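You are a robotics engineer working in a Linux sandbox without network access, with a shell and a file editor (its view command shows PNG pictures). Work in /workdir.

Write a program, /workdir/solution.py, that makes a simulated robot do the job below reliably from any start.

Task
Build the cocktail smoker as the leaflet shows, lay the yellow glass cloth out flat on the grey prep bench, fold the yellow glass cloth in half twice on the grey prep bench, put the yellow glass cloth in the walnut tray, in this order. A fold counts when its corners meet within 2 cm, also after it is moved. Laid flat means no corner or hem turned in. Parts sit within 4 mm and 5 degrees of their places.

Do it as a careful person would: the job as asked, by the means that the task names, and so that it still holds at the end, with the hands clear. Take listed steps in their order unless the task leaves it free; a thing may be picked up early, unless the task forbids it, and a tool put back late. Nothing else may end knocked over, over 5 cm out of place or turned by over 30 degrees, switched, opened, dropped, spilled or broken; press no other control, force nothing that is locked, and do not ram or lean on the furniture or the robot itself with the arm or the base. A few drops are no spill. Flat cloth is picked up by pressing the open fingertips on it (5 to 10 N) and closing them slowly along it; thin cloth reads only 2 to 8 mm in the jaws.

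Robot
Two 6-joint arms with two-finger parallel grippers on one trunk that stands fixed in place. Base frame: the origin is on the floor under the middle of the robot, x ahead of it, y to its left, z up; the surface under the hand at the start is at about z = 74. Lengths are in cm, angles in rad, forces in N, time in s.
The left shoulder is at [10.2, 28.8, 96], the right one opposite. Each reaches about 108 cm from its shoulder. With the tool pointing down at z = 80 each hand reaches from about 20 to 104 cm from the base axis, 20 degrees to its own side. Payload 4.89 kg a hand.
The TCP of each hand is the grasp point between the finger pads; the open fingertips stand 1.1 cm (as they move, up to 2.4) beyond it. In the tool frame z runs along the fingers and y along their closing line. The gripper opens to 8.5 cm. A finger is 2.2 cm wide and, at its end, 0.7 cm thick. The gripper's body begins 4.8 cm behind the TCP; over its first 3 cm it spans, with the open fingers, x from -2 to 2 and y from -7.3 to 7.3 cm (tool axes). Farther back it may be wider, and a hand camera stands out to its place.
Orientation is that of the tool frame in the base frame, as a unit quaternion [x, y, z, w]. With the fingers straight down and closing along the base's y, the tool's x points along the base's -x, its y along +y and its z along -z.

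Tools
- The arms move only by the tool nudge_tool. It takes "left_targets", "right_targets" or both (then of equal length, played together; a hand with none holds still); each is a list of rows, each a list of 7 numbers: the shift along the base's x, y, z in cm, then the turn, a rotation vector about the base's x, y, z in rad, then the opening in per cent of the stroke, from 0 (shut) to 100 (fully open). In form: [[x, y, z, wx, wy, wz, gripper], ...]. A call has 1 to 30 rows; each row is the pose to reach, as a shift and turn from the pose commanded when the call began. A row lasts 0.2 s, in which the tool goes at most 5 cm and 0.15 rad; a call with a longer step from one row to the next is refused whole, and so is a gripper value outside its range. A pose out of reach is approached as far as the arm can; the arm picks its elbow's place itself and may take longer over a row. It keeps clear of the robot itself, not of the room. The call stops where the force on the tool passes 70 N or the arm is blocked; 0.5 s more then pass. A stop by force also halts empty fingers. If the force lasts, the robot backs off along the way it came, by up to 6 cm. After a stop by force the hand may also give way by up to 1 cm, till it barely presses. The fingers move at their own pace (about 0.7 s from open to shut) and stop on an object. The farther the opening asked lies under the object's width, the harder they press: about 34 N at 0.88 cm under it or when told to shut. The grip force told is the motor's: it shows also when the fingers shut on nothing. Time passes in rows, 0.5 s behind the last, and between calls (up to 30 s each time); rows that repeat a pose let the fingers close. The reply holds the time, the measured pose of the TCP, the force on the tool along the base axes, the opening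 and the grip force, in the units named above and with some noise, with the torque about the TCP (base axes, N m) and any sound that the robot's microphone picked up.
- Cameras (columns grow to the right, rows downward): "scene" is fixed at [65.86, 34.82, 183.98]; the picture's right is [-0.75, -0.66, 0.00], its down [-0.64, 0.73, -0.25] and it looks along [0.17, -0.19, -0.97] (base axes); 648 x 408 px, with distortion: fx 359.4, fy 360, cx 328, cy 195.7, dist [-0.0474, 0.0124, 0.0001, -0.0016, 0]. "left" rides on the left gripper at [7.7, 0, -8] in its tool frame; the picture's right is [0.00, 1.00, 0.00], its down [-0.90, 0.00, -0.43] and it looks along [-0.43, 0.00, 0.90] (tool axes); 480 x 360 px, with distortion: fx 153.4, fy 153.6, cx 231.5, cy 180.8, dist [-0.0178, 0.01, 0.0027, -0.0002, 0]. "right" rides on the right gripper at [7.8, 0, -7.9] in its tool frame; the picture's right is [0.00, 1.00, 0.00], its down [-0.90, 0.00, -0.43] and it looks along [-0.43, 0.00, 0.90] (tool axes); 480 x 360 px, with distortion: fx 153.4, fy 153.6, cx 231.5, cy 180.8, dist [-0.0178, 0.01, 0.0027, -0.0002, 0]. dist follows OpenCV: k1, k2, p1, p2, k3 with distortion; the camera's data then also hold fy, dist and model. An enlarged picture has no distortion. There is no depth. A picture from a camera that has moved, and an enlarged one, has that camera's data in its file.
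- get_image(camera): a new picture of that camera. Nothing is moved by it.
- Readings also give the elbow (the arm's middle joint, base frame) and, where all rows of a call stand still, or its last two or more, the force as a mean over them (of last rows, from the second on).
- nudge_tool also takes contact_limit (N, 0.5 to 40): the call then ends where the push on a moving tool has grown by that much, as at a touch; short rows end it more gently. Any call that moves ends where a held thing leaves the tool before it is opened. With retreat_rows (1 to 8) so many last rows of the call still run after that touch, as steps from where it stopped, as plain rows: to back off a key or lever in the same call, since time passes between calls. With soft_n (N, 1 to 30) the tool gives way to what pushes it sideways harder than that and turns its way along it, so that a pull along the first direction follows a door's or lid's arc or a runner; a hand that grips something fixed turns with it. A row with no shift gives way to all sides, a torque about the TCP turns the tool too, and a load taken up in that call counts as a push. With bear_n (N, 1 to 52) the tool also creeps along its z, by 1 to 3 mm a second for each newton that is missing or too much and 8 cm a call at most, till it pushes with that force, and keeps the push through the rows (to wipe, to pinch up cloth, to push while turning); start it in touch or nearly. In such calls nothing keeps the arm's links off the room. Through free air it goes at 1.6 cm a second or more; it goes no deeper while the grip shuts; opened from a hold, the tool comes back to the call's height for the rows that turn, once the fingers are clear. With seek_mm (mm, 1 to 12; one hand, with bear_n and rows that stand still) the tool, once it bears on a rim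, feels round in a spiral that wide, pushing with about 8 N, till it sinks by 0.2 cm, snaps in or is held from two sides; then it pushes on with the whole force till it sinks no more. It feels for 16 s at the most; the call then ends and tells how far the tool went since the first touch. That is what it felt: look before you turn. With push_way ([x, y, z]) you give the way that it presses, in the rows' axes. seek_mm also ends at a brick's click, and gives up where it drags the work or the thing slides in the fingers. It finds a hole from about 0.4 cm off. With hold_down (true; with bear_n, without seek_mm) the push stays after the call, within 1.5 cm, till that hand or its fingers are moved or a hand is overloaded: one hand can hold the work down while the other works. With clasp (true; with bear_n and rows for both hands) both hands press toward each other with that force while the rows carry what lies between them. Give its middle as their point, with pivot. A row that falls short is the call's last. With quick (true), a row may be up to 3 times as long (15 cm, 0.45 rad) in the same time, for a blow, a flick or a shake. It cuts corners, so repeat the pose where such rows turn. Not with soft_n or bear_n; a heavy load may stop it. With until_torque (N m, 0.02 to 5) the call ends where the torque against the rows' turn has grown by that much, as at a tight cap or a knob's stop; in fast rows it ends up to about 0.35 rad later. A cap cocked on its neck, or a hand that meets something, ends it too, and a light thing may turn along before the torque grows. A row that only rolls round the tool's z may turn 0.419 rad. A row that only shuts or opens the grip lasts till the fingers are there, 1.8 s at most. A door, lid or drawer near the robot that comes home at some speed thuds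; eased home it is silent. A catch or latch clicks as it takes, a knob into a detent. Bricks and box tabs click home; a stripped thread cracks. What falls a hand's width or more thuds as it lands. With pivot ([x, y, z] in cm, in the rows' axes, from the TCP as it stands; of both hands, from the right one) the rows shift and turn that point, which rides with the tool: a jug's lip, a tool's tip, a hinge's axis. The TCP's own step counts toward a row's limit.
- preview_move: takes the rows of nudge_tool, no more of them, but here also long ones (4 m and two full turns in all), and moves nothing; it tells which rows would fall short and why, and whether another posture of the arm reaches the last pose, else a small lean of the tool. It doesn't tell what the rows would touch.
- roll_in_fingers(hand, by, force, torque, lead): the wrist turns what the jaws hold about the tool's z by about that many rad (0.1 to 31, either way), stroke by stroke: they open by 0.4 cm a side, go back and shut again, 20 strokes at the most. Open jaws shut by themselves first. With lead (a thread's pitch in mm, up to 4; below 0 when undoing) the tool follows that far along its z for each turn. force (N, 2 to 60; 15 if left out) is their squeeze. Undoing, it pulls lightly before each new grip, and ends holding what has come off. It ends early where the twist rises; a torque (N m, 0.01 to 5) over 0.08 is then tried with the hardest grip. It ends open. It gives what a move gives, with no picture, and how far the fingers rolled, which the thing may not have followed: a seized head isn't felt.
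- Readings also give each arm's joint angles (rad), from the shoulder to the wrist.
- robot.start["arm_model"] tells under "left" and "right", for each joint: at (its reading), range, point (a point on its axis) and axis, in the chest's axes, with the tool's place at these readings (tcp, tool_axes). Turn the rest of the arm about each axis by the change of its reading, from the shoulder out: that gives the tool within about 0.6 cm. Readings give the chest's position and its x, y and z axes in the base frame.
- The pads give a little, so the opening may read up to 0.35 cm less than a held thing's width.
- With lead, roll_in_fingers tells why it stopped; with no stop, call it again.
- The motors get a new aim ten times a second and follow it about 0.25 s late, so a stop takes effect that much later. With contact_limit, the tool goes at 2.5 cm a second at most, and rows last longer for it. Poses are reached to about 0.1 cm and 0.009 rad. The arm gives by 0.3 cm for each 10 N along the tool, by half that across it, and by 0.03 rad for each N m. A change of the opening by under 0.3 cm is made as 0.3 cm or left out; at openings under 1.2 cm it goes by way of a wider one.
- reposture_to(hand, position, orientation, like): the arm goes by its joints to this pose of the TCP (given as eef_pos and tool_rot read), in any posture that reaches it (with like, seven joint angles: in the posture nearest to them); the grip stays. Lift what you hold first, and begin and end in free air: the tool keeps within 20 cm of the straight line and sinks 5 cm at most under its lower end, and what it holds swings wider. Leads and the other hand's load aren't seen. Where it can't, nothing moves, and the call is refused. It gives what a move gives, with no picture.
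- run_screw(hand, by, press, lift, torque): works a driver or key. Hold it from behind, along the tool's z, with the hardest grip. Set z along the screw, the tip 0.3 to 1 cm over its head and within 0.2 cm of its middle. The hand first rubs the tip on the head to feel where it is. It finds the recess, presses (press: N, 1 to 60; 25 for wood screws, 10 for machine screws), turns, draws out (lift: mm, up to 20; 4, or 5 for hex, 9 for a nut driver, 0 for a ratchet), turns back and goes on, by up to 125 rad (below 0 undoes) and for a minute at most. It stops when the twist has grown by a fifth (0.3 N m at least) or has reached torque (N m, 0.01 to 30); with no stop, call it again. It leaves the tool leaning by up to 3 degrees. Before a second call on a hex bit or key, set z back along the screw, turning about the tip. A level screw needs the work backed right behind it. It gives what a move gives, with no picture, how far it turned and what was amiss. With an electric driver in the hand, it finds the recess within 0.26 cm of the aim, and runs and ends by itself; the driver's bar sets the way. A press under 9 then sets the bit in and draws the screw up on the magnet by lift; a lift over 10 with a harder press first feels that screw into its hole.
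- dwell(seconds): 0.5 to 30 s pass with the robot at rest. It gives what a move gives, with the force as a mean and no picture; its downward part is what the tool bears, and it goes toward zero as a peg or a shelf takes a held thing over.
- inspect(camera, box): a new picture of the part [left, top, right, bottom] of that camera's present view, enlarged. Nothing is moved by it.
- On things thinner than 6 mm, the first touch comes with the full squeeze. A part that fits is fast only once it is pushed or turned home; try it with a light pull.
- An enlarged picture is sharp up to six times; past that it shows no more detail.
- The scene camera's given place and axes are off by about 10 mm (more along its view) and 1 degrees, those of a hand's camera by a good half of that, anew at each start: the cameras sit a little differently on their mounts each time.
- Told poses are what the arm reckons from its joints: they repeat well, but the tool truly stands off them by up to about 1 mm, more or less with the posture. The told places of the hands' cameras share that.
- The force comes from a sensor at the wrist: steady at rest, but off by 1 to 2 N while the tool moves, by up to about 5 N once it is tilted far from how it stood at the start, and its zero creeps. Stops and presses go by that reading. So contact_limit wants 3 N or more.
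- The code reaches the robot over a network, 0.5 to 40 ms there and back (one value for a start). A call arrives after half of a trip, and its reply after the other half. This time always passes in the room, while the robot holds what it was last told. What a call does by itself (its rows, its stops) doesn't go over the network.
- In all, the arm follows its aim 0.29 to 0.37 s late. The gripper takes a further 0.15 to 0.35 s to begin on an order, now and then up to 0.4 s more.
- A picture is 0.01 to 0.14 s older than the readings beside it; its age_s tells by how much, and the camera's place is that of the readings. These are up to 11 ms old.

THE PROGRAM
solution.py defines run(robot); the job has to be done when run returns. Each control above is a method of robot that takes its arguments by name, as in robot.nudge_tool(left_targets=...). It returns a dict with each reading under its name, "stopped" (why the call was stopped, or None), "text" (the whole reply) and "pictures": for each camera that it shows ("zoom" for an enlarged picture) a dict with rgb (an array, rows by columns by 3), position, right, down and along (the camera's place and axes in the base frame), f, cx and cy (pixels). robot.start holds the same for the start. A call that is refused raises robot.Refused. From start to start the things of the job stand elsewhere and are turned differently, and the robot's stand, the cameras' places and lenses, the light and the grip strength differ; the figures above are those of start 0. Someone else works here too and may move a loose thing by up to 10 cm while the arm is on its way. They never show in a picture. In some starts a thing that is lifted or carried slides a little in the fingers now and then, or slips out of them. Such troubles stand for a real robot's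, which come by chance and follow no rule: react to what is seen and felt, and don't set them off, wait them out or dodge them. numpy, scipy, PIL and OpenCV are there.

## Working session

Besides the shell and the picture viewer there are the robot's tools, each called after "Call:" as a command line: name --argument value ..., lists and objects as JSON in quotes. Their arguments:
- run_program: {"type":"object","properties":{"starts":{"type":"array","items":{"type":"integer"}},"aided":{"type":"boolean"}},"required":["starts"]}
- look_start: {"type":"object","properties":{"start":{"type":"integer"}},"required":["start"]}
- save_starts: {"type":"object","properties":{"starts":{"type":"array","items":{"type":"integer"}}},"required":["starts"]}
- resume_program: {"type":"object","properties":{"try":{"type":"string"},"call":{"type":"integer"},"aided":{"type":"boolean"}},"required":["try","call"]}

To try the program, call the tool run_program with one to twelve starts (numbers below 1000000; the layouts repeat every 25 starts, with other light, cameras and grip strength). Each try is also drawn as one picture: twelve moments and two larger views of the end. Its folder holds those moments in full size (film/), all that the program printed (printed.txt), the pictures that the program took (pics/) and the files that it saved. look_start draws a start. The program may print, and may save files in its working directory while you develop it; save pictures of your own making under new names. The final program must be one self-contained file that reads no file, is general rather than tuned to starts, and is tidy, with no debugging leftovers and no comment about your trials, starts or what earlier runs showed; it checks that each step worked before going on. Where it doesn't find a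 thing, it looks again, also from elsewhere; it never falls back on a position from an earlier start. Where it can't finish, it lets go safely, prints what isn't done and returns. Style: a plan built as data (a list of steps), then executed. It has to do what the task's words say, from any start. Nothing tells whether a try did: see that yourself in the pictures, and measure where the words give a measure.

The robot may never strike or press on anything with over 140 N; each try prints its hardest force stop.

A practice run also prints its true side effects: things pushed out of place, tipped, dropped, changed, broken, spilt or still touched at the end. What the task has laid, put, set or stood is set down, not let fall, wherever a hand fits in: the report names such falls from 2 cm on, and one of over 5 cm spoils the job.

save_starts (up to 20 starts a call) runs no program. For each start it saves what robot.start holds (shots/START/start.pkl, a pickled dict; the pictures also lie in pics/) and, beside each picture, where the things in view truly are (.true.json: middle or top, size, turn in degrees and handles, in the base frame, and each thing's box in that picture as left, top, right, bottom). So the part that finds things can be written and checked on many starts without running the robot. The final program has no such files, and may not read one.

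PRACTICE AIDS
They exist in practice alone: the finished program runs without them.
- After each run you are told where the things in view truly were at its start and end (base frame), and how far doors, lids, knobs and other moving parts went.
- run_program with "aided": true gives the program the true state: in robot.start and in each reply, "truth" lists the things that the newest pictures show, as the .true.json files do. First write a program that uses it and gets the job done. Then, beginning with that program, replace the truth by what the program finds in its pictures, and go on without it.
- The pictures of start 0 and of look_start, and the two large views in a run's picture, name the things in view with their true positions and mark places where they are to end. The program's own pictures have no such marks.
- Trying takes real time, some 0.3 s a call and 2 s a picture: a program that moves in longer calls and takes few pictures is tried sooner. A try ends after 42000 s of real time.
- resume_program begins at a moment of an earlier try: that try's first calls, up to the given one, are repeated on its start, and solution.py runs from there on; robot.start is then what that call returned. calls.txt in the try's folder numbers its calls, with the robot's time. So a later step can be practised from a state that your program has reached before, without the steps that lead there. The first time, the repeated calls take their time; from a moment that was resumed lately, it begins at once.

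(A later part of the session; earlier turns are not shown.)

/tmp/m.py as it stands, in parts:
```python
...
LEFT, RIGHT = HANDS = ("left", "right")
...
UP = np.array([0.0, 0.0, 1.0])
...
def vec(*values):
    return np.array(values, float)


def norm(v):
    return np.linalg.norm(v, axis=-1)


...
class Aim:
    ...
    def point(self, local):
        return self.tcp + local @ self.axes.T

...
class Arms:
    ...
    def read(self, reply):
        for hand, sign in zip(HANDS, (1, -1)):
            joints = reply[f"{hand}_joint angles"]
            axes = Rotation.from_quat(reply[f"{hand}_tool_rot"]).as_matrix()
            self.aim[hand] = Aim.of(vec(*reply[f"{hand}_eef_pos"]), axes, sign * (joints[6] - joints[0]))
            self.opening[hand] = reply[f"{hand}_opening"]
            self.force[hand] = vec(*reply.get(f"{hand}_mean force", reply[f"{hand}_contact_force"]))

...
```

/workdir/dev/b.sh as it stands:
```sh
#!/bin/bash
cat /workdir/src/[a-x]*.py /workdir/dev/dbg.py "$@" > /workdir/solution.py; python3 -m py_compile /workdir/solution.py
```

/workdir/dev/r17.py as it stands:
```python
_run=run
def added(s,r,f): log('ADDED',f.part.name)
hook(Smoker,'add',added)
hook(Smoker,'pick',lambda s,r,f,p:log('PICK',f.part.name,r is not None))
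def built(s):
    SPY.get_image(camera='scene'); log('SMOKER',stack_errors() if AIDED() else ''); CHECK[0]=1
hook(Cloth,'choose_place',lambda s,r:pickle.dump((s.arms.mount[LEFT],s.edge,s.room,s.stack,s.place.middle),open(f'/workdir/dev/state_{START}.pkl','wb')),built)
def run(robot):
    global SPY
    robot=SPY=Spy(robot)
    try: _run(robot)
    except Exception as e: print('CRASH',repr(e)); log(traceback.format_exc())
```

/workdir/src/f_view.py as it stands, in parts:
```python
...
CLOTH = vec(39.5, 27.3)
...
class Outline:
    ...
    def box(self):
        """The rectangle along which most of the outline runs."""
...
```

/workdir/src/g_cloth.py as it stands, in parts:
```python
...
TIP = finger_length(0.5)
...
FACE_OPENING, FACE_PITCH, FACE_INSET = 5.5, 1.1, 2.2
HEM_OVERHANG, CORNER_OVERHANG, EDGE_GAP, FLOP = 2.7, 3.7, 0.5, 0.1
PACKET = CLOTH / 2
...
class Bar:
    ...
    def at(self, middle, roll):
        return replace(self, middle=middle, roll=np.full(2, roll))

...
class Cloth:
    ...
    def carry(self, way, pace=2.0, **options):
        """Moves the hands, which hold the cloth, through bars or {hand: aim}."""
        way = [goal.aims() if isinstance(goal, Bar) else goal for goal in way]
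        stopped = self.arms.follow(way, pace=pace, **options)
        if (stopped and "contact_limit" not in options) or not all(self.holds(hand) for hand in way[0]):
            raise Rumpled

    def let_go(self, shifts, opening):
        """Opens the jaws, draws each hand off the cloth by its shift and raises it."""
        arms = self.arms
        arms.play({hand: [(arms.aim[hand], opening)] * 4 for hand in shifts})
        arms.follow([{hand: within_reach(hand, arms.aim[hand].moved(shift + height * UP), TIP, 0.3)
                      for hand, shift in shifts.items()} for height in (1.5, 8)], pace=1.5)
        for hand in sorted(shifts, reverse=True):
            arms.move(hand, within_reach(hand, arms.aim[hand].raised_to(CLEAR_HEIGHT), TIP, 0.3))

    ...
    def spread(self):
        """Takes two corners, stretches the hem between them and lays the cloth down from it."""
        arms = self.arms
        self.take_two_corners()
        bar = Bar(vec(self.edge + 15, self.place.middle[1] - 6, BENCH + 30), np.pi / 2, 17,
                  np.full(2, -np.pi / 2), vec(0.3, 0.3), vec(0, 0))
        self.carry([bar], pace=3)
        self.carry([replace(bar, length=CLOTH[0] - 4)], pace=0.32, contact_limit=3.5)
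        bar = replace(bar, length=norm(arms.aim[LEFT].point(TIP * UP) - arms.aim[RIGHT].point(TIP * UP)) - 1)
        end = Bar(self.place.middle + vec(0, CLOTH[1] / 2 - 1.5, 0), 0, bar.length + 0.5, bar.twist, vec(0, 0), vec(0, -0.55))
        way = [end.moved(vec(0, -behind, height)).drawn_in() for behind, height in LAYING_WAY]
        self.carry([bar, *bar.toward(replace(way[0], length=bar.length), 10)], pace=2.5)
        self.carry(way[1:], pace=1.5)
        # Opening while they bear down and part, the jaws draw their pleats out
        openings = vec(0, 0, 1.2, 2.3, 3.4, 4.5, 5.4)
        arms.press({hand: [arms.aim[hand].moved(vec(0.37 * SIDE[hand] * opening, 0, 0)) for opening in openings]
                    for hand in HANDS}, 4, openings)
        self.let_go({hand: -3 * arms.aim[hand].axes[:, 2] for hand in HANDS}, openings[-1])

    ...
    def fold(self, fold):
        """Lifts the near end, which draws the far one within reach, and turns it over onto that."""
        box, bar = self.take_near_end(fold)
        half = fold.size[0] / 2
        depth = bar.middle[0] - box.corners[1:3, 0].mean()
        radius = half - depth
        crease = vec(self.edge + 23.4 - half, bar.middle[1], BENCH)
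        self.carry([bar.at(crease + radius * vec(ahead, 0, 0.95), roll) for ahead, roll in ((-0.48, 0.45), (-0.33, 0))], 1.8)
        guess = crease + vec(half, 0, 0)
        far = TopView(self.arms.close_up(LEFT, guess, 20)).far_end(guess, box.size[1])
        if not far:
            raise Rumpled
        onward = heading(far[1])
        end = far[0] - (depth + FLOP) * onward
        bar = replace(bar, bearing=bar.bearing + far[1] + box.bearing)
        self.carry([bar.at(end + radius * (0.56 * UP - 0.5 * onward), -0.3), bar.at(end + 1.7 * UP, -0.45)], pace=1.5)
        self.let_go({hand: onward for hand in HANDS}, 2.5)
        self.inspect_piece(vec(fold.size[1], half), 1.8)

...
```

```bash
cd /workdir; python3 - <<'E'
import re
p='src/g_cloth.py'; s=open(p).read()
s=s.replace('''HEM_OVERHANG, CORNER_OVERHANG, EDGE_GAP, FLOP = 2.7, 3.7, 0.5, 0.1''','''HEM_OVERHANG, CORNER_OVERHANG, EDGE_GAP, FLOP = 2.7, 3.7, 0.5, 0.3''')
s=s.replace('''    def let_go(self, shifts, opening):
        """Opens the jaws, draws each hand off the cloth by its shift and raises it."""''','''    def stretch(self, bar, pace, force):
        """Parts the hands toward a longer bar till the hem between them is taut; gives the length that they reach."""
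        self.carry([bar], pace=pace, contact_limit=force)
        return norm(self.arms.aim[LEFT].point(TIP * UP) - self.arms.aim[RIGHT].point(TIP * UP))

    def let_go(self, shifts, opening):
        """Opens the jaws, draws each hand off the cloth by its shift and raises it."""''')
s=s.replace('''        self.carry([replace(bar, length=CLOTH[0] - 4)], pace=0.32, contact_limit=3.5)
        bar = replace(bar, length=norm(arms.aim[LEFT].point(TIP * UP) - arms.aim[RIGHT].point(TIP * UP)) - 1)
''','''        bar = replace(bar, length=self.stretch(replace(bar, length=CLOTH[0] - 4), 0.32, 3.5) - 1)
''')
s=s.replace('''        self.carry([bar.at(crease + radius * vec(ahead, 0, 0.95), roll) for ahead, roll in ((-0.48, 0.45), (-0.33, 0))], 1.8)
''','''        way = [bar.at(crease + radius * vec(ahead, 0, 0.95), roll) for ahead, roll in ((-0.48, 0.45), (-0.33, 0))]
        self.carry(way, pace=1.8)
        length = self.stretch(replace(way[-1], length=bar.length + 2.4), 0.12, 3) - 0.1
''')
s=s.replace('''        bar = replace(bar, bearing=bar.bearing + far[1] + box.bearing)
''','''        bar = replace(bar, bearing=bar.bearing + far[1] + box.bearing, length=length)
''')
open(p,'w').write(s)
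E
echo '{}' > dev/par.json; dev/b.sh dev/r4.py dev/dbg2.py dev/r17.py; grep -n "stretch" src/g_cloth.py
```

```text
178:    def stretch(self, bar, pace, force):
338:        """Takes two corners, stretches the hem between them and lays the cloth down from it."""
344:        bar = replace(bar, length=self.stretch(replace(bar, length=CLOTH[0] - 4), 0.32, 3.5) - 1)
409:        length = self.stretch(replace(way[-1], length=bar.length + 2.4), 0.12, 3) - 0.1
```

Call:
run_program --starts '[3,19,21,23,24,9,12,6,0,17]' --aided true

```text
start 3: the program ran to its end; ended at 1280 s after 516 calls; force stops 0; side effects: none; picture: runs/067_start3/film.png
truly, at the start (base frame, cm): serving slate middle [65.5, 27.3, 75.1], turned -97.0 degrees; small rocks glass middle [96.6, 39.6, 78.4], turned 5.0 degrees; oak smoker top middle [95.0, 26.7, 77.0], turned -162.0 degrees; steel burner cup middle [81.0, 44.5, 75.4], turned -129.0 degrees; dark smoker lid middle [82.3, 34.0, 75.9], turned -13.0 degrees; yellow glass cloth middle [81.9, -1.2, 76.0], its own corners [[84.1, -10.0, 74.1], [72.7, -2.1, 74.4], [70.1, -5.6, 74.4], [95.0, 2.2, 74.1]], 34% lying open; grey prep bench top [96.8, 2.3, 74.0], turned -90.0 degrees; cloth tray top [77.9, -37.1, 74.6], turned -88.0 degrees; smoker board middle [87.0, 33.0, 74.4], turned -83.0 degrees
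truly, at the end (base frame, cm): serving slate middle [65.5, 27.3, 75.1], turned -97.0 degrees; small rocks glass middle [65.4, 27.2, 79.2], turned 6.0 degrees; oak smoker top middle [65.5, 27.2, 84.2], turned -162.0 degrees; dark smoker lid middle [65.5, 27.3, 87.3], turned -22.0 degrees; yellow glass cloth middle [81.8, 7.0, 74.5], its own corners [[104.8, 6.7, 75.0], [77.0, -2.1, 74.5], [59.1, 13.8, 75.4], [85.1, -10.5, 74.1]], 57% lying open; grey prep bench top [96.8, 2.3, 74.0], turned -90.0 degrees; cloth tray top [77.9, -37.1, 74.6], turned -88.0 degrees; walnut tray middle [77.9, -37.1, 75.3], turned -88.0 degrees; smoker board middle [87.0, 33.0, 74.4], turned -83.0 degrees; small white bowl middle [65.3, -62.2, 75.4], turned 180.0 degrees
Couldn't lay the cloth out flat: the cloth doesn't lie flat.
Not done: lay the cloth out flat; fold the cloth in half; fold the cloth in half again; put the cloth in the tray

start 19: the program ran to its end; ended at 742 s after 341 calls; force stops 0; side effects: none; picture: runs/067_start19/film.png
truly, at the start (base frame, cm): serving slate middle [66.2, 24.9, 75.1], turned -59.0 degrees; small rocks glass middle [95.0, 42.2, 78.6], turned 177.0 degrees; oak smoker top middle [90.9, 28.7, 77.0], turned -71.0 degrees; steel burner cup middle [83.5, 42.4, 76.2], turned -28.0 degrees; dark smoker lid middle [79.8, 26.6, 75.9], turned -90.0 degrees; yellow glass cloth middle [81.9, -1.3, 76.0], its own corners [[84.1, -10.0, 74.1], [72.7, -2.2, 74.4], [70.1, -5.6, 74.4], [95.0, 2.1, 74.1]], 34% lying open; grey prep bench top [96.8, 2.3, 74.0], turned -90.0 degrees; cloth tray top [75.6, -33.1, 74.6], turned -97.0 degrees; smoker board middle [86.1, 35.0, 74.4], turned -91.0 degrees; walnut tray middle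 [75.6, -33.1, 75.3], turned -97.0 degrees
truly, at the end (base frame, cm): serving slate middle [66.2, 24.9, 75.1], turned -59.0 degrees; small rocks glass middle [66.2, 25.0, 79.2], turned 178.0 degrees; oak smoker top middle [66.2, 25.0, 84.2], turned -72.0 degrees; dark smoker lid middle [66.2, 24.9, 87.3], turned -60.0 degrees; yellow glass cloth middle [74.4, -33.4, 75.0], its own corners [[65.1, -38.9, 75.5], [64.9, -39.0, 75.3], [64.4, -39.0, 75.3], [64.2, -38.5, 74.7]], 27% lying open; grey prep bench top [96.8, 2.3, 74.0], turned -90.0 degrees; cloth tray top [75.6, -33.1, 74.6], turned -97.0 degrees; walnut tray middle [75.6, -33.1, 75.3], turned -97.0 degrees; smoker board middle [86.1, 35.0, 74.4], turned -91.0 degrees; small white bowl middle [65.3, -62.2, 75.4], turned 180.0 degrees
The job is done.

start 21: the program ran to its end; ended at 674 s after 309 calls; force stops 0; side effects: none; picture: runs/067_start21/film.png
truly, at the start (base frame, cm): serving slate middle [66.9, 30.9, 75.1], turned 134.0 degrees; small rocks glass middle [94.8, 44.9, 78.6], turned 131.0 degrees; oak smoker top middle [91.4, 31.2, 77.0], turned -179.0 degrees; steel burner cup middle [82.1, 34.8, 76.2], turned 106.0 degrees; dark smoker lid middle [80.2, 26.4, 75.9], turned -23.0 degrees; yellow glass cloth middle [81.9, -1.3, 76.0], its own corners [[84.1, -10.0, 74.1], [72.7, -2.2, 74.4], [70.1, -5.6, 74.4], [95.0, 2.1, 74.1]], 34% lying open; grey prep bench top [96.8, 2.3, 74.0], turned -90.0 degrees; cloth tray top [79.3, -32.8, 74.6], turned -91.0 degrees; walnut tray middle [79.3, -32.8, 75.3], turned -91.0 degrees
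truly, at the end (base frame, cm): serving slate middle [66.9, 30.9, 75.1], turned 134.0 degrees; small rocks glass middle [66.8, 30.9, 79.2], turned 130.0 degrees; oak smoker top middle [66.8, 30.8, 84.2], turned -179.0 degrees; dark smoker lid middle [66.8, 30.8, 87.3], turned -39.0 degrees; yellow glass cloth middle [78.4, -32.4, 75.0], its own corners [[69.1, -38.4, 75.9], [69.3, -38.7, 75.5], [69.7, -39.8, 75.4], [69.9, -40.0, 74.7]], 27% lying open; grey prep bench top [96.8, 2.3, 74.0], turned -90.0 degrees; cloth tray top [79.3, -32.8, 74.6], turned -91.0 degrees; walnut tray middle [79.3, -32.8, 75.3], turned -91.0 degrees; smoker board middle [87.1, 35.9, 74.4], turned -89.0 degrees; small white bowl middle [65.3, -62.2, 75.4], turned 180.0 degrees
The job is done.

start 23: the program ran to its end; ended at 702 s after 327 calls; force stops 0; side effects: none; picture: runs/067_start23/film.png
truly, at the start (base frame, cm): serving slate middle [65.5, 30.3, 75.1], turned -169.0 degrees; small rocks glass middle [86.2, 53.5, 77.8], turned -153.0 degrees; oak smoker top middle [94.1, 35.8, 77.0], turned 45.0 degrees; steel burner cup middle [83.2, 36.2, 76.2], turned -128.0 degrees; dark smoker lid middle [82.1, 29.1, 75.6], turned -133.0 degrees; yellow glass cloth middle [81.9, 3.7, 76.0], its own corners [[84.1, -5.0, 74.1], [72.7, 2.8, 74.4], [70.1, -0.6, 74.4], [95.0, 7.1, 74.1]], 34% lying open; grey prep bench top [96.8, 7.3, 74.0], turned -90.0 degrees; cloth tray top [74.6, -34.9, 74.6], turned -93.0 degrees; walnut tray middle [74.6, -34.9, 75.3], turned -93.0 degrees; smoker board middle [86.8, 39.8, 74.4], turned -90.0 degrees
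truly, at the end (base frame, cm): serving slate middle [65.5, 30.3, 75.1], turned -169.0 degrees; small rocks glass middle [65.6, 30.2, 79.2], turned -155.0 degrees; oak smoker top middle [65.6, 30.1, 84.2], turned 45.0 degrees; dark smoker lid middle [65.7, 29.9, 87.3], turned 152.0 degrees; yellow glass cloth middle [74.3, -34.8, 75.0], its own corners [[64.5, -40.1, 75.8], [64.4, -40.3, 75.4], [65.0, -41.4, 75.2], [65.3, -41.7, 74.7]], 26% lying open; grey prep bench top [96.8, 7.3, 74.0], turned -90.0 degrees; cloth tray top [74.6, -34.9, 74.6], turned -93.0 degrees; walnut tray middle [74.6, -34.9, 75.3], turned -93.0 degrees; small white bowl middle [65.3, -57.2, 75.4], turned 180.0 degrees; smoker board middle [86.8, 39.8, 74.4], turned -90.0 degrees; cedar block middle [78.3, -64.2, 78.9], turned -90.0 degrees
The job is done.

start 24: the program ran to its end; ended at 700 s after 328 calls; force stops 0; side effects: none; picture: runs/067_start24/film.png
truly, at the start (base frame, cm): serving slate middle [68.5, 41.9, 75.1], turned 99.0 degrees; small rocks glass middle [95.5, 47.8, 78.7], turned -117.0 degrees; oak smoker top middle [93.2, 36.2, 77.0], turned 144.0 degrees; steel burner cup middle [81.9, 55.7, 75.5], turned -8.0 degrees; dark smoker lid middle [80.6, 35.4, 75.9], turned -139.0 degrees; yellow glass cloth middle [81.9, 8.7, 76.0], its own corners [[84.1, 0.0, 74.1], [72.7, 7.8, 74.4], [70.1, 4.4, 74.4], [95.0, 12.1, 74.1]], 34% lying open; grey prep bench top [96.8, 12.3, 74.0], turned -90.0 degrees; cloth tray top [75.7, -23.4, 74.6], turned -87.0 degrees; walnut tray middle [75.7, -23.4, 75.3], turned -87.0 degrees
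truly, at the end (base frame, cm): serving slate middle [68.5, 41.9, 75.1], turned 99.0 degrees; small rocks glass middle [68.5, 41.8, 79.2], turned -116.0 degrees; oak smoker top middle [68.6, 41.8, 84.2], turned 144.0 degrees; dark smoker lid middle [68.5, 41.7, 87.3], turned -109.0 degrees; yellow glass cloth middle [75.2, -23.7, 75.0], its own corners [[66.4, -30.4, 75.3], [66.4, -30.8, 75.2], [66.0, -30.8, 75.1], [65.9, -30.6, 74.7]], 26% lying open; grey prep bench top [96.8, 12.3, 74.0], turned -90.0 degrees; cloth tray top [75.7, -23.4, 74.6], turned -87.0 degrees; small white bowl middle [65.3, -52.2, 75.4], turned 180.0 degrees; walnut tray middle [75.7, -23.4, 75.3], turned -87.0 degrees; smoker board middle [87.2, 44.1, 74.4], turned -93.0 degrees; cedar block middle [78.3, -59.2, 78.9], turned -90.0 degrees
The job is done.

start 9: the program ran to its end; ended at 702 s after 309 calls; force stops 0; side effects: none; picture: runs/067_start9/film.png
truly, at the start (base frame, cm): serving slate middle [71.8, 42.8, 75.1], turned -59.0 degrees; small rocks glass middle [94.7, 63.1, 77.8], turned -27.0 degrees; oak smoker top middle [95.9, 38.7, 76.6], turned 148.0 degrees; steel burner cup middle [86.5, 59.1, 76.2], turned 89.0 degrees; dark smoker lid middle [85.5, 39.4, 75.7], turned -90.0 degrees; yellow glass cloth middle [86.9, 13.8, 76.0], its own corners [[89.1, 5.0, 74.1], [77.7, 12.9, 74.4], [75.1, 9.4, 74.4], [100.0, 17.2, 74.1]], 34% lying open; grey prep bench top [101.8, 17.3, 74.0], turned -90.0 degrees; cloth tray top [80.0, -20.4, 74.6], turned -89.0 degrees; walnut tray middle [80.0, -20.4, 75.3], turned -89.0 degrees
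truly, at the end (base frame, cm): serving slate middle [71.8, 42.8, 75.1], turned -59.0 degrees; small rocks glass middle [71.9, 42.9, 79.2], turned -28.0 degrees; oak smoker top middle [71.9, 42.9, 84.2], turned -152.0 degrees; dark smoker lid middle [72.0, 42.8, 87.3], turned -165.0 degrees; yellow glass cloth middle [80.1, -21.2, 75.0], its own corners [[71.2, -28.1, 75.5], [71.3, -28.4, 75.3], [71.6, -28.8, 75.2], [71.6, -28.8, 74.7]], 27% lying open; grey prep bench top [101.8, 17.3, 74.0], turned -90.0 degrees; cloth tray top [80.0, -20.4, 74.6], turned -89.0 degrees; small white bowl middle [70.3, -47.2, 75.4], turned 180.0 degrees; walnut tray middle [80.0, -20.4, 75.3], turned -89.0 degrees; cedar block middle [83.3, -54.2, 78.9], turned -90.0 degrees; smoker board middle [91.8, 49.8, 74.4], turned -90.0 degrees
The job is done.

start 12: the program ran to its end; ended at 747 s after 336 calls; force stops 0; side effects: none; picture: runs/067_start12/film.png
truly, at the start (base frame, cm): serving slate middle [66.5, 29.5, 75.1], turned 153.0 degrees; small rocks glass middle [97.3, 46.6, 77.8], turned 87.0 degrees; oak smoker top middle [93.3, 29.8, 77.0], turned 135.0 degrees; steel burner cup middle [82.5, 22.5, 75.4], turned 174.0 degrees; dark smoker lid middle [82.8, 43.8, 75.9], turned 151.0 degrees; yellow glass cloth middle [81.9, -1.3, 76.0], its own corners [[84.1, -10.0, 74.1], [72.7, -2.2, 74.4], [70.1, -5.6, 74.4], [95.0, 2.1, 74.1]], 34% lying open; grey prep bench top [96.8, 2.3, 74.0], turned -90.0 degrees; cloth tray top [76.7, -36.6, 74.6], turned -85.0 degrees; smoker board middle [86.8, 34.7, 74.4], turned -90.0 degrees; walnut tray middle [76.7, -36.6, 75.3], turned -85.0 degrees
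truly, at the end (base frame, cm): serving slate middle [66.5, 29.5, 75.1], turned 153.0 degrees; small rocks glass middle [66.5, 29.4, 79.2], turned 87.0 degrees; oak smoker top middle [66.5, 29.4, 84.2], turned 134.0 degrees; dark smoker lid middle [66.5, 29.3, 87.3], turned 151.0 degrees; yellow glass cloth middle [77.0, -36.0, 74.9], its own corners [[68.7, -43.7, 75.4], [68.9, -43.9, 75.3], [68.8, -44.0, 75.2], [68.8, -43.9, 74.7]], 27% lying open; grey prep bench top [96.8, 2.3, 74.0], turned -90.0 degrees; cloth tray top [76.7, -36.6, 74.6], turned -85.0 degrees; walnut tray middle [76.7, -36.6, 75.3], turned -85.0 degrees; smoker board middle [86.8, 34.7, 74.4], turned -90.0 degrees; small white bowl middle [65.3, -62.2, 75.4], turned 180.0 degrees
The job is done.

start 6: the program ran to its end; ended at 729 s after 342 calls; force stops 0; side effects: none; picture: runs/067_start6/film.png
truly, at the start (base frame, cm): serving slate middle [65.1, 29.4, 75.1], turned 158.0 degrees; small rocks glass middle [94.0, 46.1, 78.4], turned 126.0 degrees; oak smoker top middle [90.8, 28.7, 77.0], turned -131.0 degrees; steel burner cup middle [82.8, 42.3, 76.2], turned 160.0 degrees; dark smoker lid middle [79.0, 29.3, 75.9], turned 24.0 degrees; yellow glass cloth middle [81.9, -1.3, 76.0], its own corners [[84.1, -10.0, 74.1], [72.7, -2.2, 74.4], [70.1, -5.6, 74.4], [95.0, 2.1, 74.1]], 34% lying open; grey prep bench top [96.8, 2.3, 74.0], turned -90.0 degrees; cloth tray top [76.7, -34.6, 74.6], turned -86.0 degrees; walnut tray middle [76.7, -34.6, 75.3], turned -86.0 degrees; smoker board middle [84.8, 36.4, 74.4], turned -99.0 degrees
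truly, at the end (base frame, cm): serving slate middle [65.1, 29.4, 75.1], turned 158.0 degrees; small rocks glass middle [65.2, 29.3, 79.2], turned 125.0 degrees; oak smoker top middle [65.2, 29.3, 84.2], turned -133.0 degrees; dark smoker lid middle [65.2, 29.1, 87.3], turned 53.0 degrees; yellow glass cloth middle [75.8, -35.6, 75.0], its own corners [[66.8, -42.0, 75.3], [66.5, -42.1, 75.1], [67.7, -43.3, 75.4], [67.9, -43.4, 74.7]], 27% lying open; grey prep bench top [96.8, 2.3, 74.0], turned -90.0 degrees; cloth tray top [76.7, -34.6, 74.6], turned -86.0 degrees; walnut tray middle [76.7, -34.6, 75.3], turned -86.0 degrees; smoker board middle [84.8, 36.4, 74.4], turned -99.0 degrees; small white bowl middle [65.3, -62.2, 75.4], turned 180.0 degrees
The job is done.

start 0: the program ran to its end; ended at 771 s after 337 calls; force stops 0; side effects: none; picture: runs/067_start0/film.png
truly, at the start (base frame, cm): serving slate middle [67.6, 31.7, 75.1], turned -116.0 degrees; small rocks glass middle [90.2, 48.8, 77.8], turned -44.0 degrees; oak smoker top middle [93.7, 28.8, 77.0], turned -179.0 degrees; steel burner cup middle [84.3, 37.9, 76.2], turned -179.0 degrees; dark smoker lid middle [83.4, 31.5, 75.9], turned 87.0 degrees; yellow glass cloth middle [81.9, -1.3, 76.0], its own corners [[84.1, -10.0, 74.1], [72.7, -2.2, 74.4], [70.1, -5.6, 74.4], [95.0, 2.1, 74.1]], 34% lying open; grey prep bench top [96.8, 2.3, 74.0], turned -90.0 degrees; cloth tray top [75.5, -36.6, 74.6], turned -86.0 degrees; walnut tray middle [75.5, -36.6, 75.3], turned -86.0 degrees; smoker board middle [89.4, 33.5, 74.4], turned -89.0 degrees
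truly, at the end (base frame, cm): serving slate middle [67.6, 31.7, 75.1], turned -116.0 degrees; small rocks glass middle [67.6, 31.7, 79.2], turned -44.0 degrees; oak smoker top middle [67.6, 31.7, 84.2], turned -179.0 degrees; dark smoker lid middle [67.5, 31.8, 87.3], turned 87.0 degrees; yellow glass cloth middle [75.1, -37.8, 75.0], its own corners [[66.9, -45.0, 75.6], [66.8, -45.2, 75.4], [66.4, -45.3, 75.3], [66.3, -45.2, 74.7]], 27% lying open; grey prep bench top [96.8, 2.3, 74.0], turned -90.0 degrees; cloth tray top [75.5, -36.6, 74.6], turned -86.0 degrees; walnut tray middle [75.5, -36.6, 75.3], turned -86.0 degrees; small white bowl middle [65.3, -62.2, 75.4], turned 180.0 degrees; smoker board middle [89.4, 33.5, 74.4], turned -89.0 degrees
The job is done.

start 17: the program ran to its end; ended at 726 s after 339 calls; force stops 0; side effects: none; picture: runs/067_start17/film.png
truly, at the start (base frame, cm): serving slate middle [65.4, 36.7, 75.1], turned -10.0 degrees; small rocks glass middle [88.7, 44.4, 78.7], turned 138.0 degrees; oak smoker top middle [92.3, 27.2, 77.0], turned -26.0 degrees; steel burner cup middle [84.0, 28.7, 76.2], turned 91.0 degrees; dark smoker lid middle [77.2, 28.2, 75.7], turned -27.0 degrees; yellow glass cloth middle [81.9, -1.3, 76.0], its own corners [[84.1, -10.0, 74.1], [72.7, -2.2, 74.4], [70.1, -5.6, 74.4], [95.0, 2.1, 74.1]], 34% lying open; grey prep bench top [96.8, 2.3, 74.0], turned -90.0 degrees; cloth tray top [76.7, -36.9, 74.6], turned -103.0 degrees; smoker board middle [86.8, 35.6, 74.4], turned -90.0 degrees; walnut tray middle [76.7, -36.9, 75.3], turned -103.0 degrees
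truly, at the end (base frame, cm): serving slate middle [65.4, 36.7, 75.1], turned -10.0 degrees; small rocks glass middle [65.4, 36.7, 79.2], turned 137.0 degrees; oak smoker top middle [65.4, 36.7, 84.2], turned -27.0 degrees; dark smoker lid middle [65.5, 36.7, 87.3], turned -83.0 degrees; yellow glass cloth middle [76.5, -36.1, 75.0], its own corners [[66.0, -39.8, 75.6], [65.9, -40.8, 75.4], [66.6, -41.7, 75.4], [66.9, -42.2, 74.7]], 27% lying open; grey prep bench top [96.8, 2.3, 74.0], turned -90.0 degrees; cloth tray top [76.7, -36.9, 74.6], turned -103.0 degrees; walnut tray middle [76.7, -36.9, 75.3], turned -103.0 degrees; smoker board middle [86.8, 35.5, 74.4], turned -90.0 degrees; small white bowl middle [65.3, -62.2, 75.4], turned 180.0 degrees
The job is done.
```

```bash
cd /workdir; for r in runs/067_start*; do echo "== $r"; grep -E "SMOKER|TURNED|FLAT|FOLD|STOWED|RAISE|STOP|SOUND|GAP" $r/log.txt | cut -c1-170; done
```

```text
== runs/067_start0
[ 210 #76] SMOKER [0.  0.  4.1]/0 [0.  0.  9.1]/0 [ 0.   0.1 11. ]/0 [-0.1  0.1 12.2]/0
[ 466 #157] TURNED 1080 m0.42 [ 0.1 -0.1  0.   0.3  0.2 -0. ] z[0.1 0.  0.4 0.5]
[ 548 #185] TURNED 1081 m0.58 [ 0.1 -0.1  0.4  0.1  0.5 -0.1] z[0.  0.  0.1 0. ]
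[ 548 #185] FLAT 1081 m0.58 [ 0.1 -0.1  0.4  0.1  0.5 -0.1] z[0.  0.  0.1 0. ]
[ 614 #208] FOLD [0.  0.4 0.2] [0.  0.4 0.6]  [27.61 19.5 ]
[ 686 #232] FOLD [ 0.3 -0.1] [0.4 0.1] [0.6 0.3] z[0 1 2 3] 1.0 [20.08 13.94]
[ 767 #255] STOWED [ 0.1 -0.1] [0.5 0. ] [0.6 0.2] z[0 1 2 3] 1.1
== runs/067_start12
[ 206 #76] SMOKER [ 0.  -0.1  4.1]/0 [ 0.  -0.1  9.1]/0 [ 0.  -0.1 11. ]/0 [ 0.  -0.2 12.2]/0
[ 452 #157] TURNED 1084 m0.37 [ 0.1 -0.2 -0.2  0.3  0.1 -0.1] z[0.  0.3 0.7 0. ]
[ 530 #185] TURNED 1084 m0.53 [ 0.2  0.   0.2  0.1  0.5 -0.2] z[0. 0. 0. 0.]
[ 530 #185] FLAT 1084 m0.53 [ 0.2  0.   0.2  0.1  0.5 -0.2] z[0. 0. 0. 0.]
[ 593 #208] FOLD [-0.1  0.5  0.4] [0.2 0.4 0.7]  [27.78 19.7 ]
[ 664 #232] FOLD [ 0.4 -0.2] [0.5 0. ] [ 0.5 -0.3] z[0 1 2 3] 0.9 [20.2  13.97]
[ 743 #255] STOWED [ 0.  -0.1] [0.1 0. ] [-0.1  0.2] z[0 1 2 3] 0.7
== runs/067_start17
[ 245 #87] SMOKER [0.  0.  4.1]/0 [0.  0.  9.1]/0 [ 0.  0. 11.]/0 [ 0.1  0.  12.2]/0
[ 423 #143] TURNED 1085 m0.46 [ 0.2 -1.4 -0.2  0.3 -0.9 -0.1] z[0.1 0.  1.8 0. ]
[ 503 #171] TURNED 1084 m0.37 [ 0.2  0.   0.3  0.1  0.5 -0. ] z[0.  0.  0.  0.1]
[ 503 #171] FLAT 1084 m0.37 [ 0.2  0.   0.3  0.1  0.5 -0. ] z[0.  0.  0.  0.1]
[ 570 #194] FOLD [ 0.  -0.1  0.2] [ 0.  -0.5  1.6]  [27.91 19.58]
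[ 641 #218] FOLD [-0.4 -0.6] [-0.8 -1.6] [-1.4 -1.8] z[0 1 2 3] 2.5 [20.44 13.96]
[ 722 #241] STOWED [-0.3  0.5] [-1.   1.4] [-0.9  2.4] z[0 1 2 3] 2.7
== runs/067_start19
[ 149 #50]    STOP stopped in row 6 (left hand): the held thing left the tool; the commanded pose is now the measured one
[ 257 #89] SMOKER [0.  0.1 4.1]/0 [0.  0.1 9.1]/0 [ 0.  0. 11.]/0 [ 0.   0.  12.2]/0
[ 436 #145] TURNED 1086 m0.44 [ 0.1 -0.2 -0.1  0.2  0.2 -0.1] z[0.1 0.  0.7 0.2]
[ 475 #159]    STACKGAP (2.8, 'left', 'cam')
[ 518 #173] TURNED 1088 m0.48 [ 0.1  0.   0.3  0.1  0.4 -0.1] z[0.  0.  0.  0.1]
[ 518 #173] FLAT 1088 m0.48 [ 0.1  0.   0.3  0.1  0.4 -0.1] z[0.  0.  0.  0.1]
[ 585 #196] FOLD [0.5 0.9 0.2] [0.1 0.8 0.6]  [28.02 19.74]
[ 657 #220] FOLD [0.7 0. ] [0.8 0.2] [1.  0.4] z[0 1 2 3] 1.3 [20.11 13.97]
[ 738 #243] STOWED [ 0.2 -0.5] [ 0.7 -0.5] [ 0.9 -0.4] z[0 1 2 3] 1.3
== runs/067_start21
[ 204 #76] SMOKER [-0.1  0.   4.1]/0 [-0.1 -0.1  9.1]/0 [-0.1 -0.1 11. ]/0 [-0.1 -0.1 12.2]/0
[ 375 #132] TURNED 1082 m0.44 [ 0.1 -1.2 -0.1  0.2 -0.5 -0.3] z[0.1 0.  1.7 0.9]
[ 454 #160] TURNED 1081 m0.70 [ 0.1 -0.2  0.2 -0.1  0.3 -0.3] z[0. 0. 0. 0.]
[ 454 #160] FLAT 1081 m0.70 [ 0.1 -0.2  0.2 -0.1  0.3 -0.3] z[0. 0. 0. 0.]
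[ 519 #183] FOLD [0.  0.3 0.2] [ 0.4 -0.4  1.4]  [27.86 19.5 ]
[ 591 #207] FOLD [-0.1 -0.6] [-0.9 -1.1] [-0.8 -1.2] z[0 1 2 3] 1.7 [20.48 13.86]
[ 669 #230] STOWED [-0.2  0.2] [-0.6  1.3] [-0.8  1.6] z[0 1 2 3] 2.2
== runs/067_start23
[ 232 #91] SMOKER [ 0.1 -0.1  4.1]/0 [ 0.1 -0.2  9.1]/0 [ 0.1 -0.3 11. ]/0 [ 0.2 -0.4 12.2]/0
[ 405 #147] TURNED 1082 m0.38 [ 0.2 -1.4 -0.1  0.2 -0.6 -0.3] z[0.1 0.  1.7 0.9]
[ 485 #175] TURNED 1081 m0.68 [ 0.2 -0.3  0.2  0.1  0.4 -0.3] z[0. 0. 0. 0.]
[ 485 #175] FLAT 1081 m0.68 [ 0.2 -0.3  0.2  0.1  0.4 -0.3] z[0. 0. 0. 0.]
[ 549 #198] FOLD [0.1 0.4 0.2] [ 0.3 -0.2  1.6]  [27.81 19.54]
[ 619 #222] FOLD [-0.1 -0.6] [-1.  -1.4] [-0.8 -1.5] z[0 1 2 3] 1.9 [20.42 13.92]
[ 698 #245] STOWED [-0.3  0.3] [-0.9  1.4] [-0.8  1.6] z[0 1 2 3] 2.1
== runs/067_start24
[ 236 #91] SMOKER [ 0.  -0.1  4.1]/0 [ 0.1 -0.1  9.1]/0 [ 0.1 -0.2 11. ]/0 [ 0.  -0.2 12.2]/0
[ 406 #147] TURNED 1083 m0.47 [ 0.2 -0.2 -0.2  0.3  0.   0.1] z[0.  0.1 0.8 0. ]
[ 484 #175] TURNED 1089 m0.35 [0.3 0.  0.3 0.3 0.5 0.1] z[0.  0.  0.  0.1]
[ 484 #175] FLAT 1089 m0.35 [0.3 0.  0.3 0.3 0.5 0.1] z[0.  0.  0.  0.1]
[ 548 #198] FOLD [0.3 0.1 0.3] [0.3 0.3 0.5]  [27.9  19.72]
[ 618 #222] FOLD [ 0.3 -0.3] [ 0.7 -0.1] [0.6 0. ] z[0 1 2 3] 0.8 [20.22 13.96]
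[ 696 #245] STOWED [ 0.1 -0.2] [ 0.5 -0.2] [0.5 0.2] z[0 1 2 3] 0.8
== runs/067_start3
[ 241 #87] SMOKER [-0.1 -0.1  4.1]/0 [ 0.  -0.1  9.1]/0 [ 0.  0. 11.]/0 [ 0.   0.  12.2]/0
[ 376 #130]    STOP stopped in row 20 (left hand): the held thing left the tool; the commanded pose is now the measured one
[ 376 #130] RAISE turn_over Rumpled('the cloth slipped or lost its shape')
[ 425 #147] RAISE spread Rumpled('the cloth slipped or lost its shape')
[1261 #382] RAISE lay_flat Trouble("the cloth doesn't lie flat")
== runs/067_start6
[  69 #16]    STOP stopped in row 7 (left hand): the held thing left the tool; the commanded pose is now the measured one
[ 251 #89] SMOKER [ 0.1 -0.1  4.1]/0 [ 0.1 -0.1  9.1]/0 [ 0.1 -0.2 11. ]/0 [ 0.1 -0.3 12.2]/0
[ 423 #145] TURNED 1081 m0.36 [ 0.1 -1.1 -0.2  0.3 -0.6 -0.2] z[0.  0.  1.4 0.6]
[ 505 #173] TURNED 1082 m0.48 [ 0.1  0.   0.2  0.1  0.5 -0.2] z[0.  0.  0.  0.1]
[ 505 #173] FLAT 1082 m0.48 [ 0.1  0.   0.2  0.1  0.5 -0.2] z[0.  0.  0.  0.1]
[ 570 #196] FOLD [0.6 0.8 0.2] [0.7 0.1 0.9]  [27.61 19.46]
[ 644 #220] FOLD [ 0.2 -0.6] [-0.9 -1.9] [-0.6 -1.7] z[0 2 1 3] 2.1 [20.63 13.72]
[ 724 #243] STOWED [-0.2  0.1] [-1.4  1.3] [-1.1  1.4] z[0 2 3 1] 2.0
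== runs/067_start9
[ 215 #76] SMOKER [0.1 0.1 4.1]/0 [0.1 0.1 9.1]/0 [ 0.1  0.1 11. ]/0 [ 0.2  0.  12.2]/0
[ 396 #132] TURNED 1079 m0.51 [ 0.  -0.1  0.2  0.   0.1 -0. ] z[0.  0.  0.5 0. ]
[ 478 #160] TURNED 1081 m0.51 [ 0.1  0.1  0.3 -0.2  0.3 -0. ] z[0. 0. 0. 0.]
[ 478 #160] FLAT 1081 m0.51 [ 0.1  0.1  0.3 -0.2  0.3 -0. ] z[0. 0. 0. 0.]
[ 544 #183] FOLD [0.1 0.7 0.3] [ 0.2 -0.1  0.7]  [27.74 19.63]
[ 618 #207] FOLD [ 0.  -0.1] [-0.3 -0.4] [-0.3 -0.6] z[0 1 2 3] 1.0 [20.34 14.09]
[ 697 #230] STOWED [0. 0.] [-0.3  0.4] [-0.4  0.7] z[0 1 2 3] 1.1
```

```bash
cd /workdir; for s in 17 21 23 6 24 12; do echo "== $s"; awk '/FLAT/{f=1} f' runs/067_start$s/log.txt | grep -E "EDGE|far|FOLD|FACES" | cut -c1-260; done
```

```text
== 17
[ 520 #179] EDGE [2.6 2.5] 2.2 [[93.8, 18.6], [54.4, 18.8], [54.2, -8.7], [93.7, -8.9]] [[54.9, -8.6, 72.8], [55.9, 18.9, 72.0], [93.7, 18.9, 74.2], [94.1, -8.5, 74.1]]
[ 540 #184] FACES True [1.3, 0.22] 
[ 547 #187] far [80.25  5.05] (array([79.98,  5.48, 74.  ]), np.float64(0.02227795978814434)) [[80.6, -8.3, 74.1], [54.7, -8.9, 93.0], [54.6, 18.9, 91.3], [79.6, 19.1, 74.2]]
[ 570 #194] FOLD [ 0.  -0.1  0.2] [ 0.  -0.5  1.6]  [27.91 19.58]
[ 595 #203] EDGE [2.6 2.3] 2.5 [[82.2, 14.9], [54.2, 14.6], [54.5, -5.0], [82.4, -4.6]] [[55.2, -5.1, 73.5], [55.3, -5.1, 73.2], [82.0, -3.8, 75.8], [82.5, -3.8, 74.2]]
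[ 614 #208] FACES True [0.32, 0.29] 
[ 620 #211] far [80.25  4.77] (array([81.32,  4.63, 74.  ]), np.float64(0.02553820379016563)) [[62.7, -5.2, 86.8], [62.8, -5.1, 86.8], [81.1, -3.8, 75.8], [81.6, -3.8, 74.2]]
[ 641 #218] FOLD [-0.4 -0.6] [-0.8 -1.6] [-1.4 -1.8] z[0 1 2 3] 2.5 [20.44 13.96]
[ 672 #228] EDGE [ 3.3 -4.4] 3.1 [[78.3, -0.2], [61.2, 11.2], [53.5, -0.4], [70.5, -11.8]] [[53.7, 0.2, 74.9], [53.9, 0.9, 75.0], [54.2, -0.7, 75.0], [54.6, -1.3, 73.8]]
[ 691 #233] FACES True [0.5] 
== 21
[ 471 #168] EDGE [2.7 2.4] 2.2 [[93.9, 13.3], [54.5, 13.8], [54.2, -13.6], [93.7, -14.1]] [[54.8, -13.5, 72.8], [55.6, 13.8, 72.3], [93.8, 13.4, 74.1], [94.0, -14.0, 74.1]]
[ 490 #173] FACES True [0.2, 0.2] 
[ 497 #176] far [80.25  0.06] (array([80.11, -0.16, 74.  ]), np.float64(0.00015451676708168978)) [[80.5, -13.9, 74.1], [54.6, -13.9, 93.1], [54.7, 13.5, 93.0], [79.9, 13.5, 74.1]]
[ 519 #183] FOLD [0.  0.3 0.2] [ 0.4 -0.4  1.4]  [27.86 19.5 ]
[ 543 #192] EDGE [2.7 2.4] 2.7 [[82.0, 9.7], [54.2, 9.3], [54.4, -10.2], [82.3, -9.8]] [[55.5, -10.2, 73.5], [55.6, -10.3, 72.7], [82.0, -9.7, 75.5], [82.3, -9.2, 74.1]]
[ 563 #197] FACES True [0.4, 0.24] 
[ 569 #200] far [80.25 -0.4 ] (array([81.26, -0.27, 74.  ]), np.float64(0.02751978769009802)) [[62.7, -10.6, 86.8], [62.8, -10.4, 86.3], [81.3, -9.7, 75.5], [81.6, -9.3, 74.1]]
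[ 591 #207] FOLD [-0.1 -0.6] [-0.9 -1.1] [-0.8 -1.2] z[0 1 2 3] 1.7 [20.48 13.86]
[ 621 #217] EDGE [ 3.5 -4.2] 3.0 [[78.0, -0.3], [61.0, 11.1], [53.3, -0.4], [70.3, -11.8]] [[53.9, 0.2, 74.8], [54.0, 0.3, 74.4], [54.0, -0.7, 74.3], [54.5, -1.2, 73.3]]
[ 639 #222] FACES True [0.48] 
== 23
[ 501 #183] EDGE [2.6 2.6] 2.4 [[93.7, 12.9], [54.3, 12.9], [54.3, -14.5], [93.8, -14.5]] [[54.8, -14.3, 72.7], [55.8, 13.1, 72.2], [93.7, 12.7, 74.1], [93.9, -14.7, 74.1]]
[ 520 #188] FACES True [0.24, 0.2] 
[ 527 #191] far [80.25 -0.78] (array([80.42, -0.73, 74.  ]), np.float64(0.023516009805783)) [[80.5, -14.6, 74.1], [54.7, -14.5, 93.1], [54.7, 12.8, 92.8], [79.7, 12.9, 74.1]]
[ 549 #198] FOLD [0.1 0.4 0.2] [ 0.3 -0.2  1.6]  [27.81 19.54]
[ 573 #207] EDGE [2.7 2.5] 2.5 [[81.9, 9.2], [54.1, 8.7], [54.4, -10.8], [82.2, -10.4]] [[55.3, -10.9, 73.7], [55.5, -10.9, 72.8], [81.9, -10.1, 75.7], [82.2, -9.8, 74.1]]
[ 592 #212] FACES True [0.32, 0.28] 
[ 598 #215] far [80.25 -1.02] (array([81.48, -1.06, 74.  ]), np.float64(0.02500235380663485)) [[62.8, -11.1, 86.8], [62.9, -10.9, 86.4], [81.2, -10.1, 75.7], [81.5, -9.8, 74.1]]
[ 619 #222] FOLD [-0.1 -0.6] [-1.  -1.4] [-0.8 -1.5] z[0 1 2 3] 1.9 [20.42 13.92]
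[ 649 #232] EDGE [ 3.4 -4.3] 3.1 [[78.2, 0.0], [61.1, 11.3], [53.5, -0.4], [70.6, -11.6]] [[53.8, 0.4, 74.6], [53.9, 0.5, 74.3], [54.1, -0.6, 74.3], [54.7, -1.1, 73.3]]
[ 668 #237] FACES True [0.52] 
== 6
[ 522 #181] EDGE [2.6 2.5] 2.2 [[93.8, 11.8], [54.4, 12.0], [54.2, -15.4], [93.7, -15.6]] [[54.8, -15.3, 72.8], [55.9, 12.2, 72.2], [93.8, 11.8, 74.2], [94.0, -15.6, 74.1]]
[ 541 #186] FACES True [0.25, 0.19] 
[ 548 #189] far [80.25 -1.7 ] (array([80.53, -1.64, 74.  ]), np.float64(0.005862537661718139)) [[80.5, -15.5, 74.1], [54.7, -15.5, 93.1], [54.7, 11.4, 93.3], [80.1, 12.0, 74.2]]
[ 570 #196] FOLD [0.6 0.8 0.2] [0.7 0.1 0.9]  [27.61 19.46]
[ 595 #205] EDGE [2.6 2.6] 2.5 [[81.8, 8.1], [54.2, 8.0], [54.3, -11.4], [81.9, -11.3]] [[54.7, -11.1, 73.0], [55.3, -11.7, 73.9], [81.8, -10.8, 74.1], [81.9, -11.4, 75.0]]
[ 615 #210] FACES True [1.21, 0.31] 
[ 622 #213] far [80.25 -1.68] (array([80.76, -1.63, 74.  ]), np.float64(0.05187528368814794)) [[62.8, -11.9, 87.5], [62.9, -12.4, 86.5], [81.2, -11.1, 75.0], [81.0, -10.5, 74.1]]
[ 644 #220] FOLD [ 0.2 -0.6] [-0.9 -1.9] [-0.6 -1.7] z[0 2 1 3] 2.1 [20.63 13.72]
[ 674 #230] EDGE [ 3.5 -4.2] 3.3 [[78.1, -0.3], [61.1, 11.3], [53.3, -0.0], [70.4, -11.6]] [[53.8, 0.6, 74.5], [53.8, 1.0, 74.0], [54.0, -0.7, 74.3], [54.8, -0.9, 73.4]]
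[ 693 #235] FACES True [0.53] 
== 24
[ 501 #183] EDGE [2.7 2.5] 2.4 [[93.9, 18.6], [54.3, 18.9], [54.2, -8.7], [93.8, -8.9]] [[54.8, -8.6, 72.5], [55.0, 19.0, 72.6], [93.9, -8.9, 74.1], [93.9, 18.6, 74.2]]
[ 520 #188] FACES True [0.21, 0.21] 
[ 526 #191] far [80.25  5.09] (array([80.38,  4.82, 74.  ]), np.float64(-0.022300012337173537)) [[80.2, -9.0, 74.1], [54.7, -8.7, 93.3], [54.7, 19.4, 93.1], [80.3, 18.5, 74.2]]
[ 548 #198] FOLD [0.3 0.1 0.3] [0.3 0.3 0.5]  [27.9  19.72]
[ 572 #207] EDGE [2.6 2.5] 2.5 [[82.2, 14.8], [54.3, 14.8], [54.3, -4.9], [82.2, -4.9]] [[54.7, -4.8, 73.7], [54.8, -4.6, 73.0], [82.0, -4.6, 74.1], [82.3, -4.8, 74.7]]
[ 592 #212] FACES True [0.32, 0.32] 
[ 597 #215] far [80.25  4.92] (array([81.46,  5.02, 74.  ]), np.float64(-0.004999905164184038)) [[62.7, -4.6, 87.2], [62.8, -4.8, 87.1], [81.5, -4.8, 74.7], [81.2, -4.6, 74.1]]
[ 618 #222] FOLD [ 0.3 -0.3] [ 0.7 -0.1] [0.6 0. ] z[0 1 2 3] 0.8 [20.22 13.96]
[ 648 #232] EDGE [ 3.4 -4.4] 3.3 [[78.1, 3.5], [61.2, 14.7], [53.5, 3.1], [70.3, -8.1]] [[53.6, 3.1, 74.1], [53.6, 3.5, 74.0], [53.8, 3.1, 74.3], [54.1, 3.5, 73.3]]
[ 666 #237] FACES True [0.53] 
== 12
[ 546 #193] EDGE [2.8 2.7] 2.2 [[93.4, 12.3], [53.9, 12.2], [54.0, -15.3], [93.5, -15.2]] [[55.0, -14.9, 72.4], [55.4, 12.4, 72.1], [93.7, 12.1, 74.1], [93.9, -15.3, 74.1]]
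[ 564 #198] FACES True [0.2, 0.2] 
[ 571 #201] far [80.1  -1.58] (array([80.21, -1.9 , 74.  ]), np.float64(-0.02241345019002382)) [[80.3, -15.5, 74.1], [54.5, -15.0, 93.1], [54.6, 12.6, 92.7], [80.2, 11.9, 74.1]]
[ 593 #208] FOLD [-0.1  0.5  0.4] [0.2 0.4 0.7]  [27.78 19.7 ]
[ 617 #217] EDGE [2.7 2.5] 2.7 [[81.8, 8.3], [54.0, 8.0], [54.2, -11.7], [82.0, -11.4]] [[54.8, -11.5, 72.8], [54.9, -11.5, 73.6], [81.8, -11.1, 74.1], [82.2, -11.2, 74.8]]
[ 636 #222] FACES True [0.4, 0.28] 
[ 643 #225] far [80.1  -1.86] (array([81.14, -1.53, 74.  ]), np.float64(0.00422114121130215)) [[62.6, -11.7, 87.2], [62.7, -11.5, 86.7], [81.3, -11.2, 74.8], [80.9, -11.1, 74.1]]
[ 664 #232] FOLD [ 0.4 -0.2] [0.5 0. ] [ 0.5 -0.3] z[0 1 2 3] 0.9 [20.2  13.97]
[ 694 #242] EDGE [ 3.6 -4.2] 3.4 [[77.7, -0.1], [60.9, 11.0], [53.1, -0.6], [70.0, -11.8]] [[53.4, -0.5, 74.0], [53.6, -0.7, 73.9], [53.6, -0.5, 73.8], [54.1, -0.3, 73.1]]
[ 712 #247] FACES True [0.48] 
```

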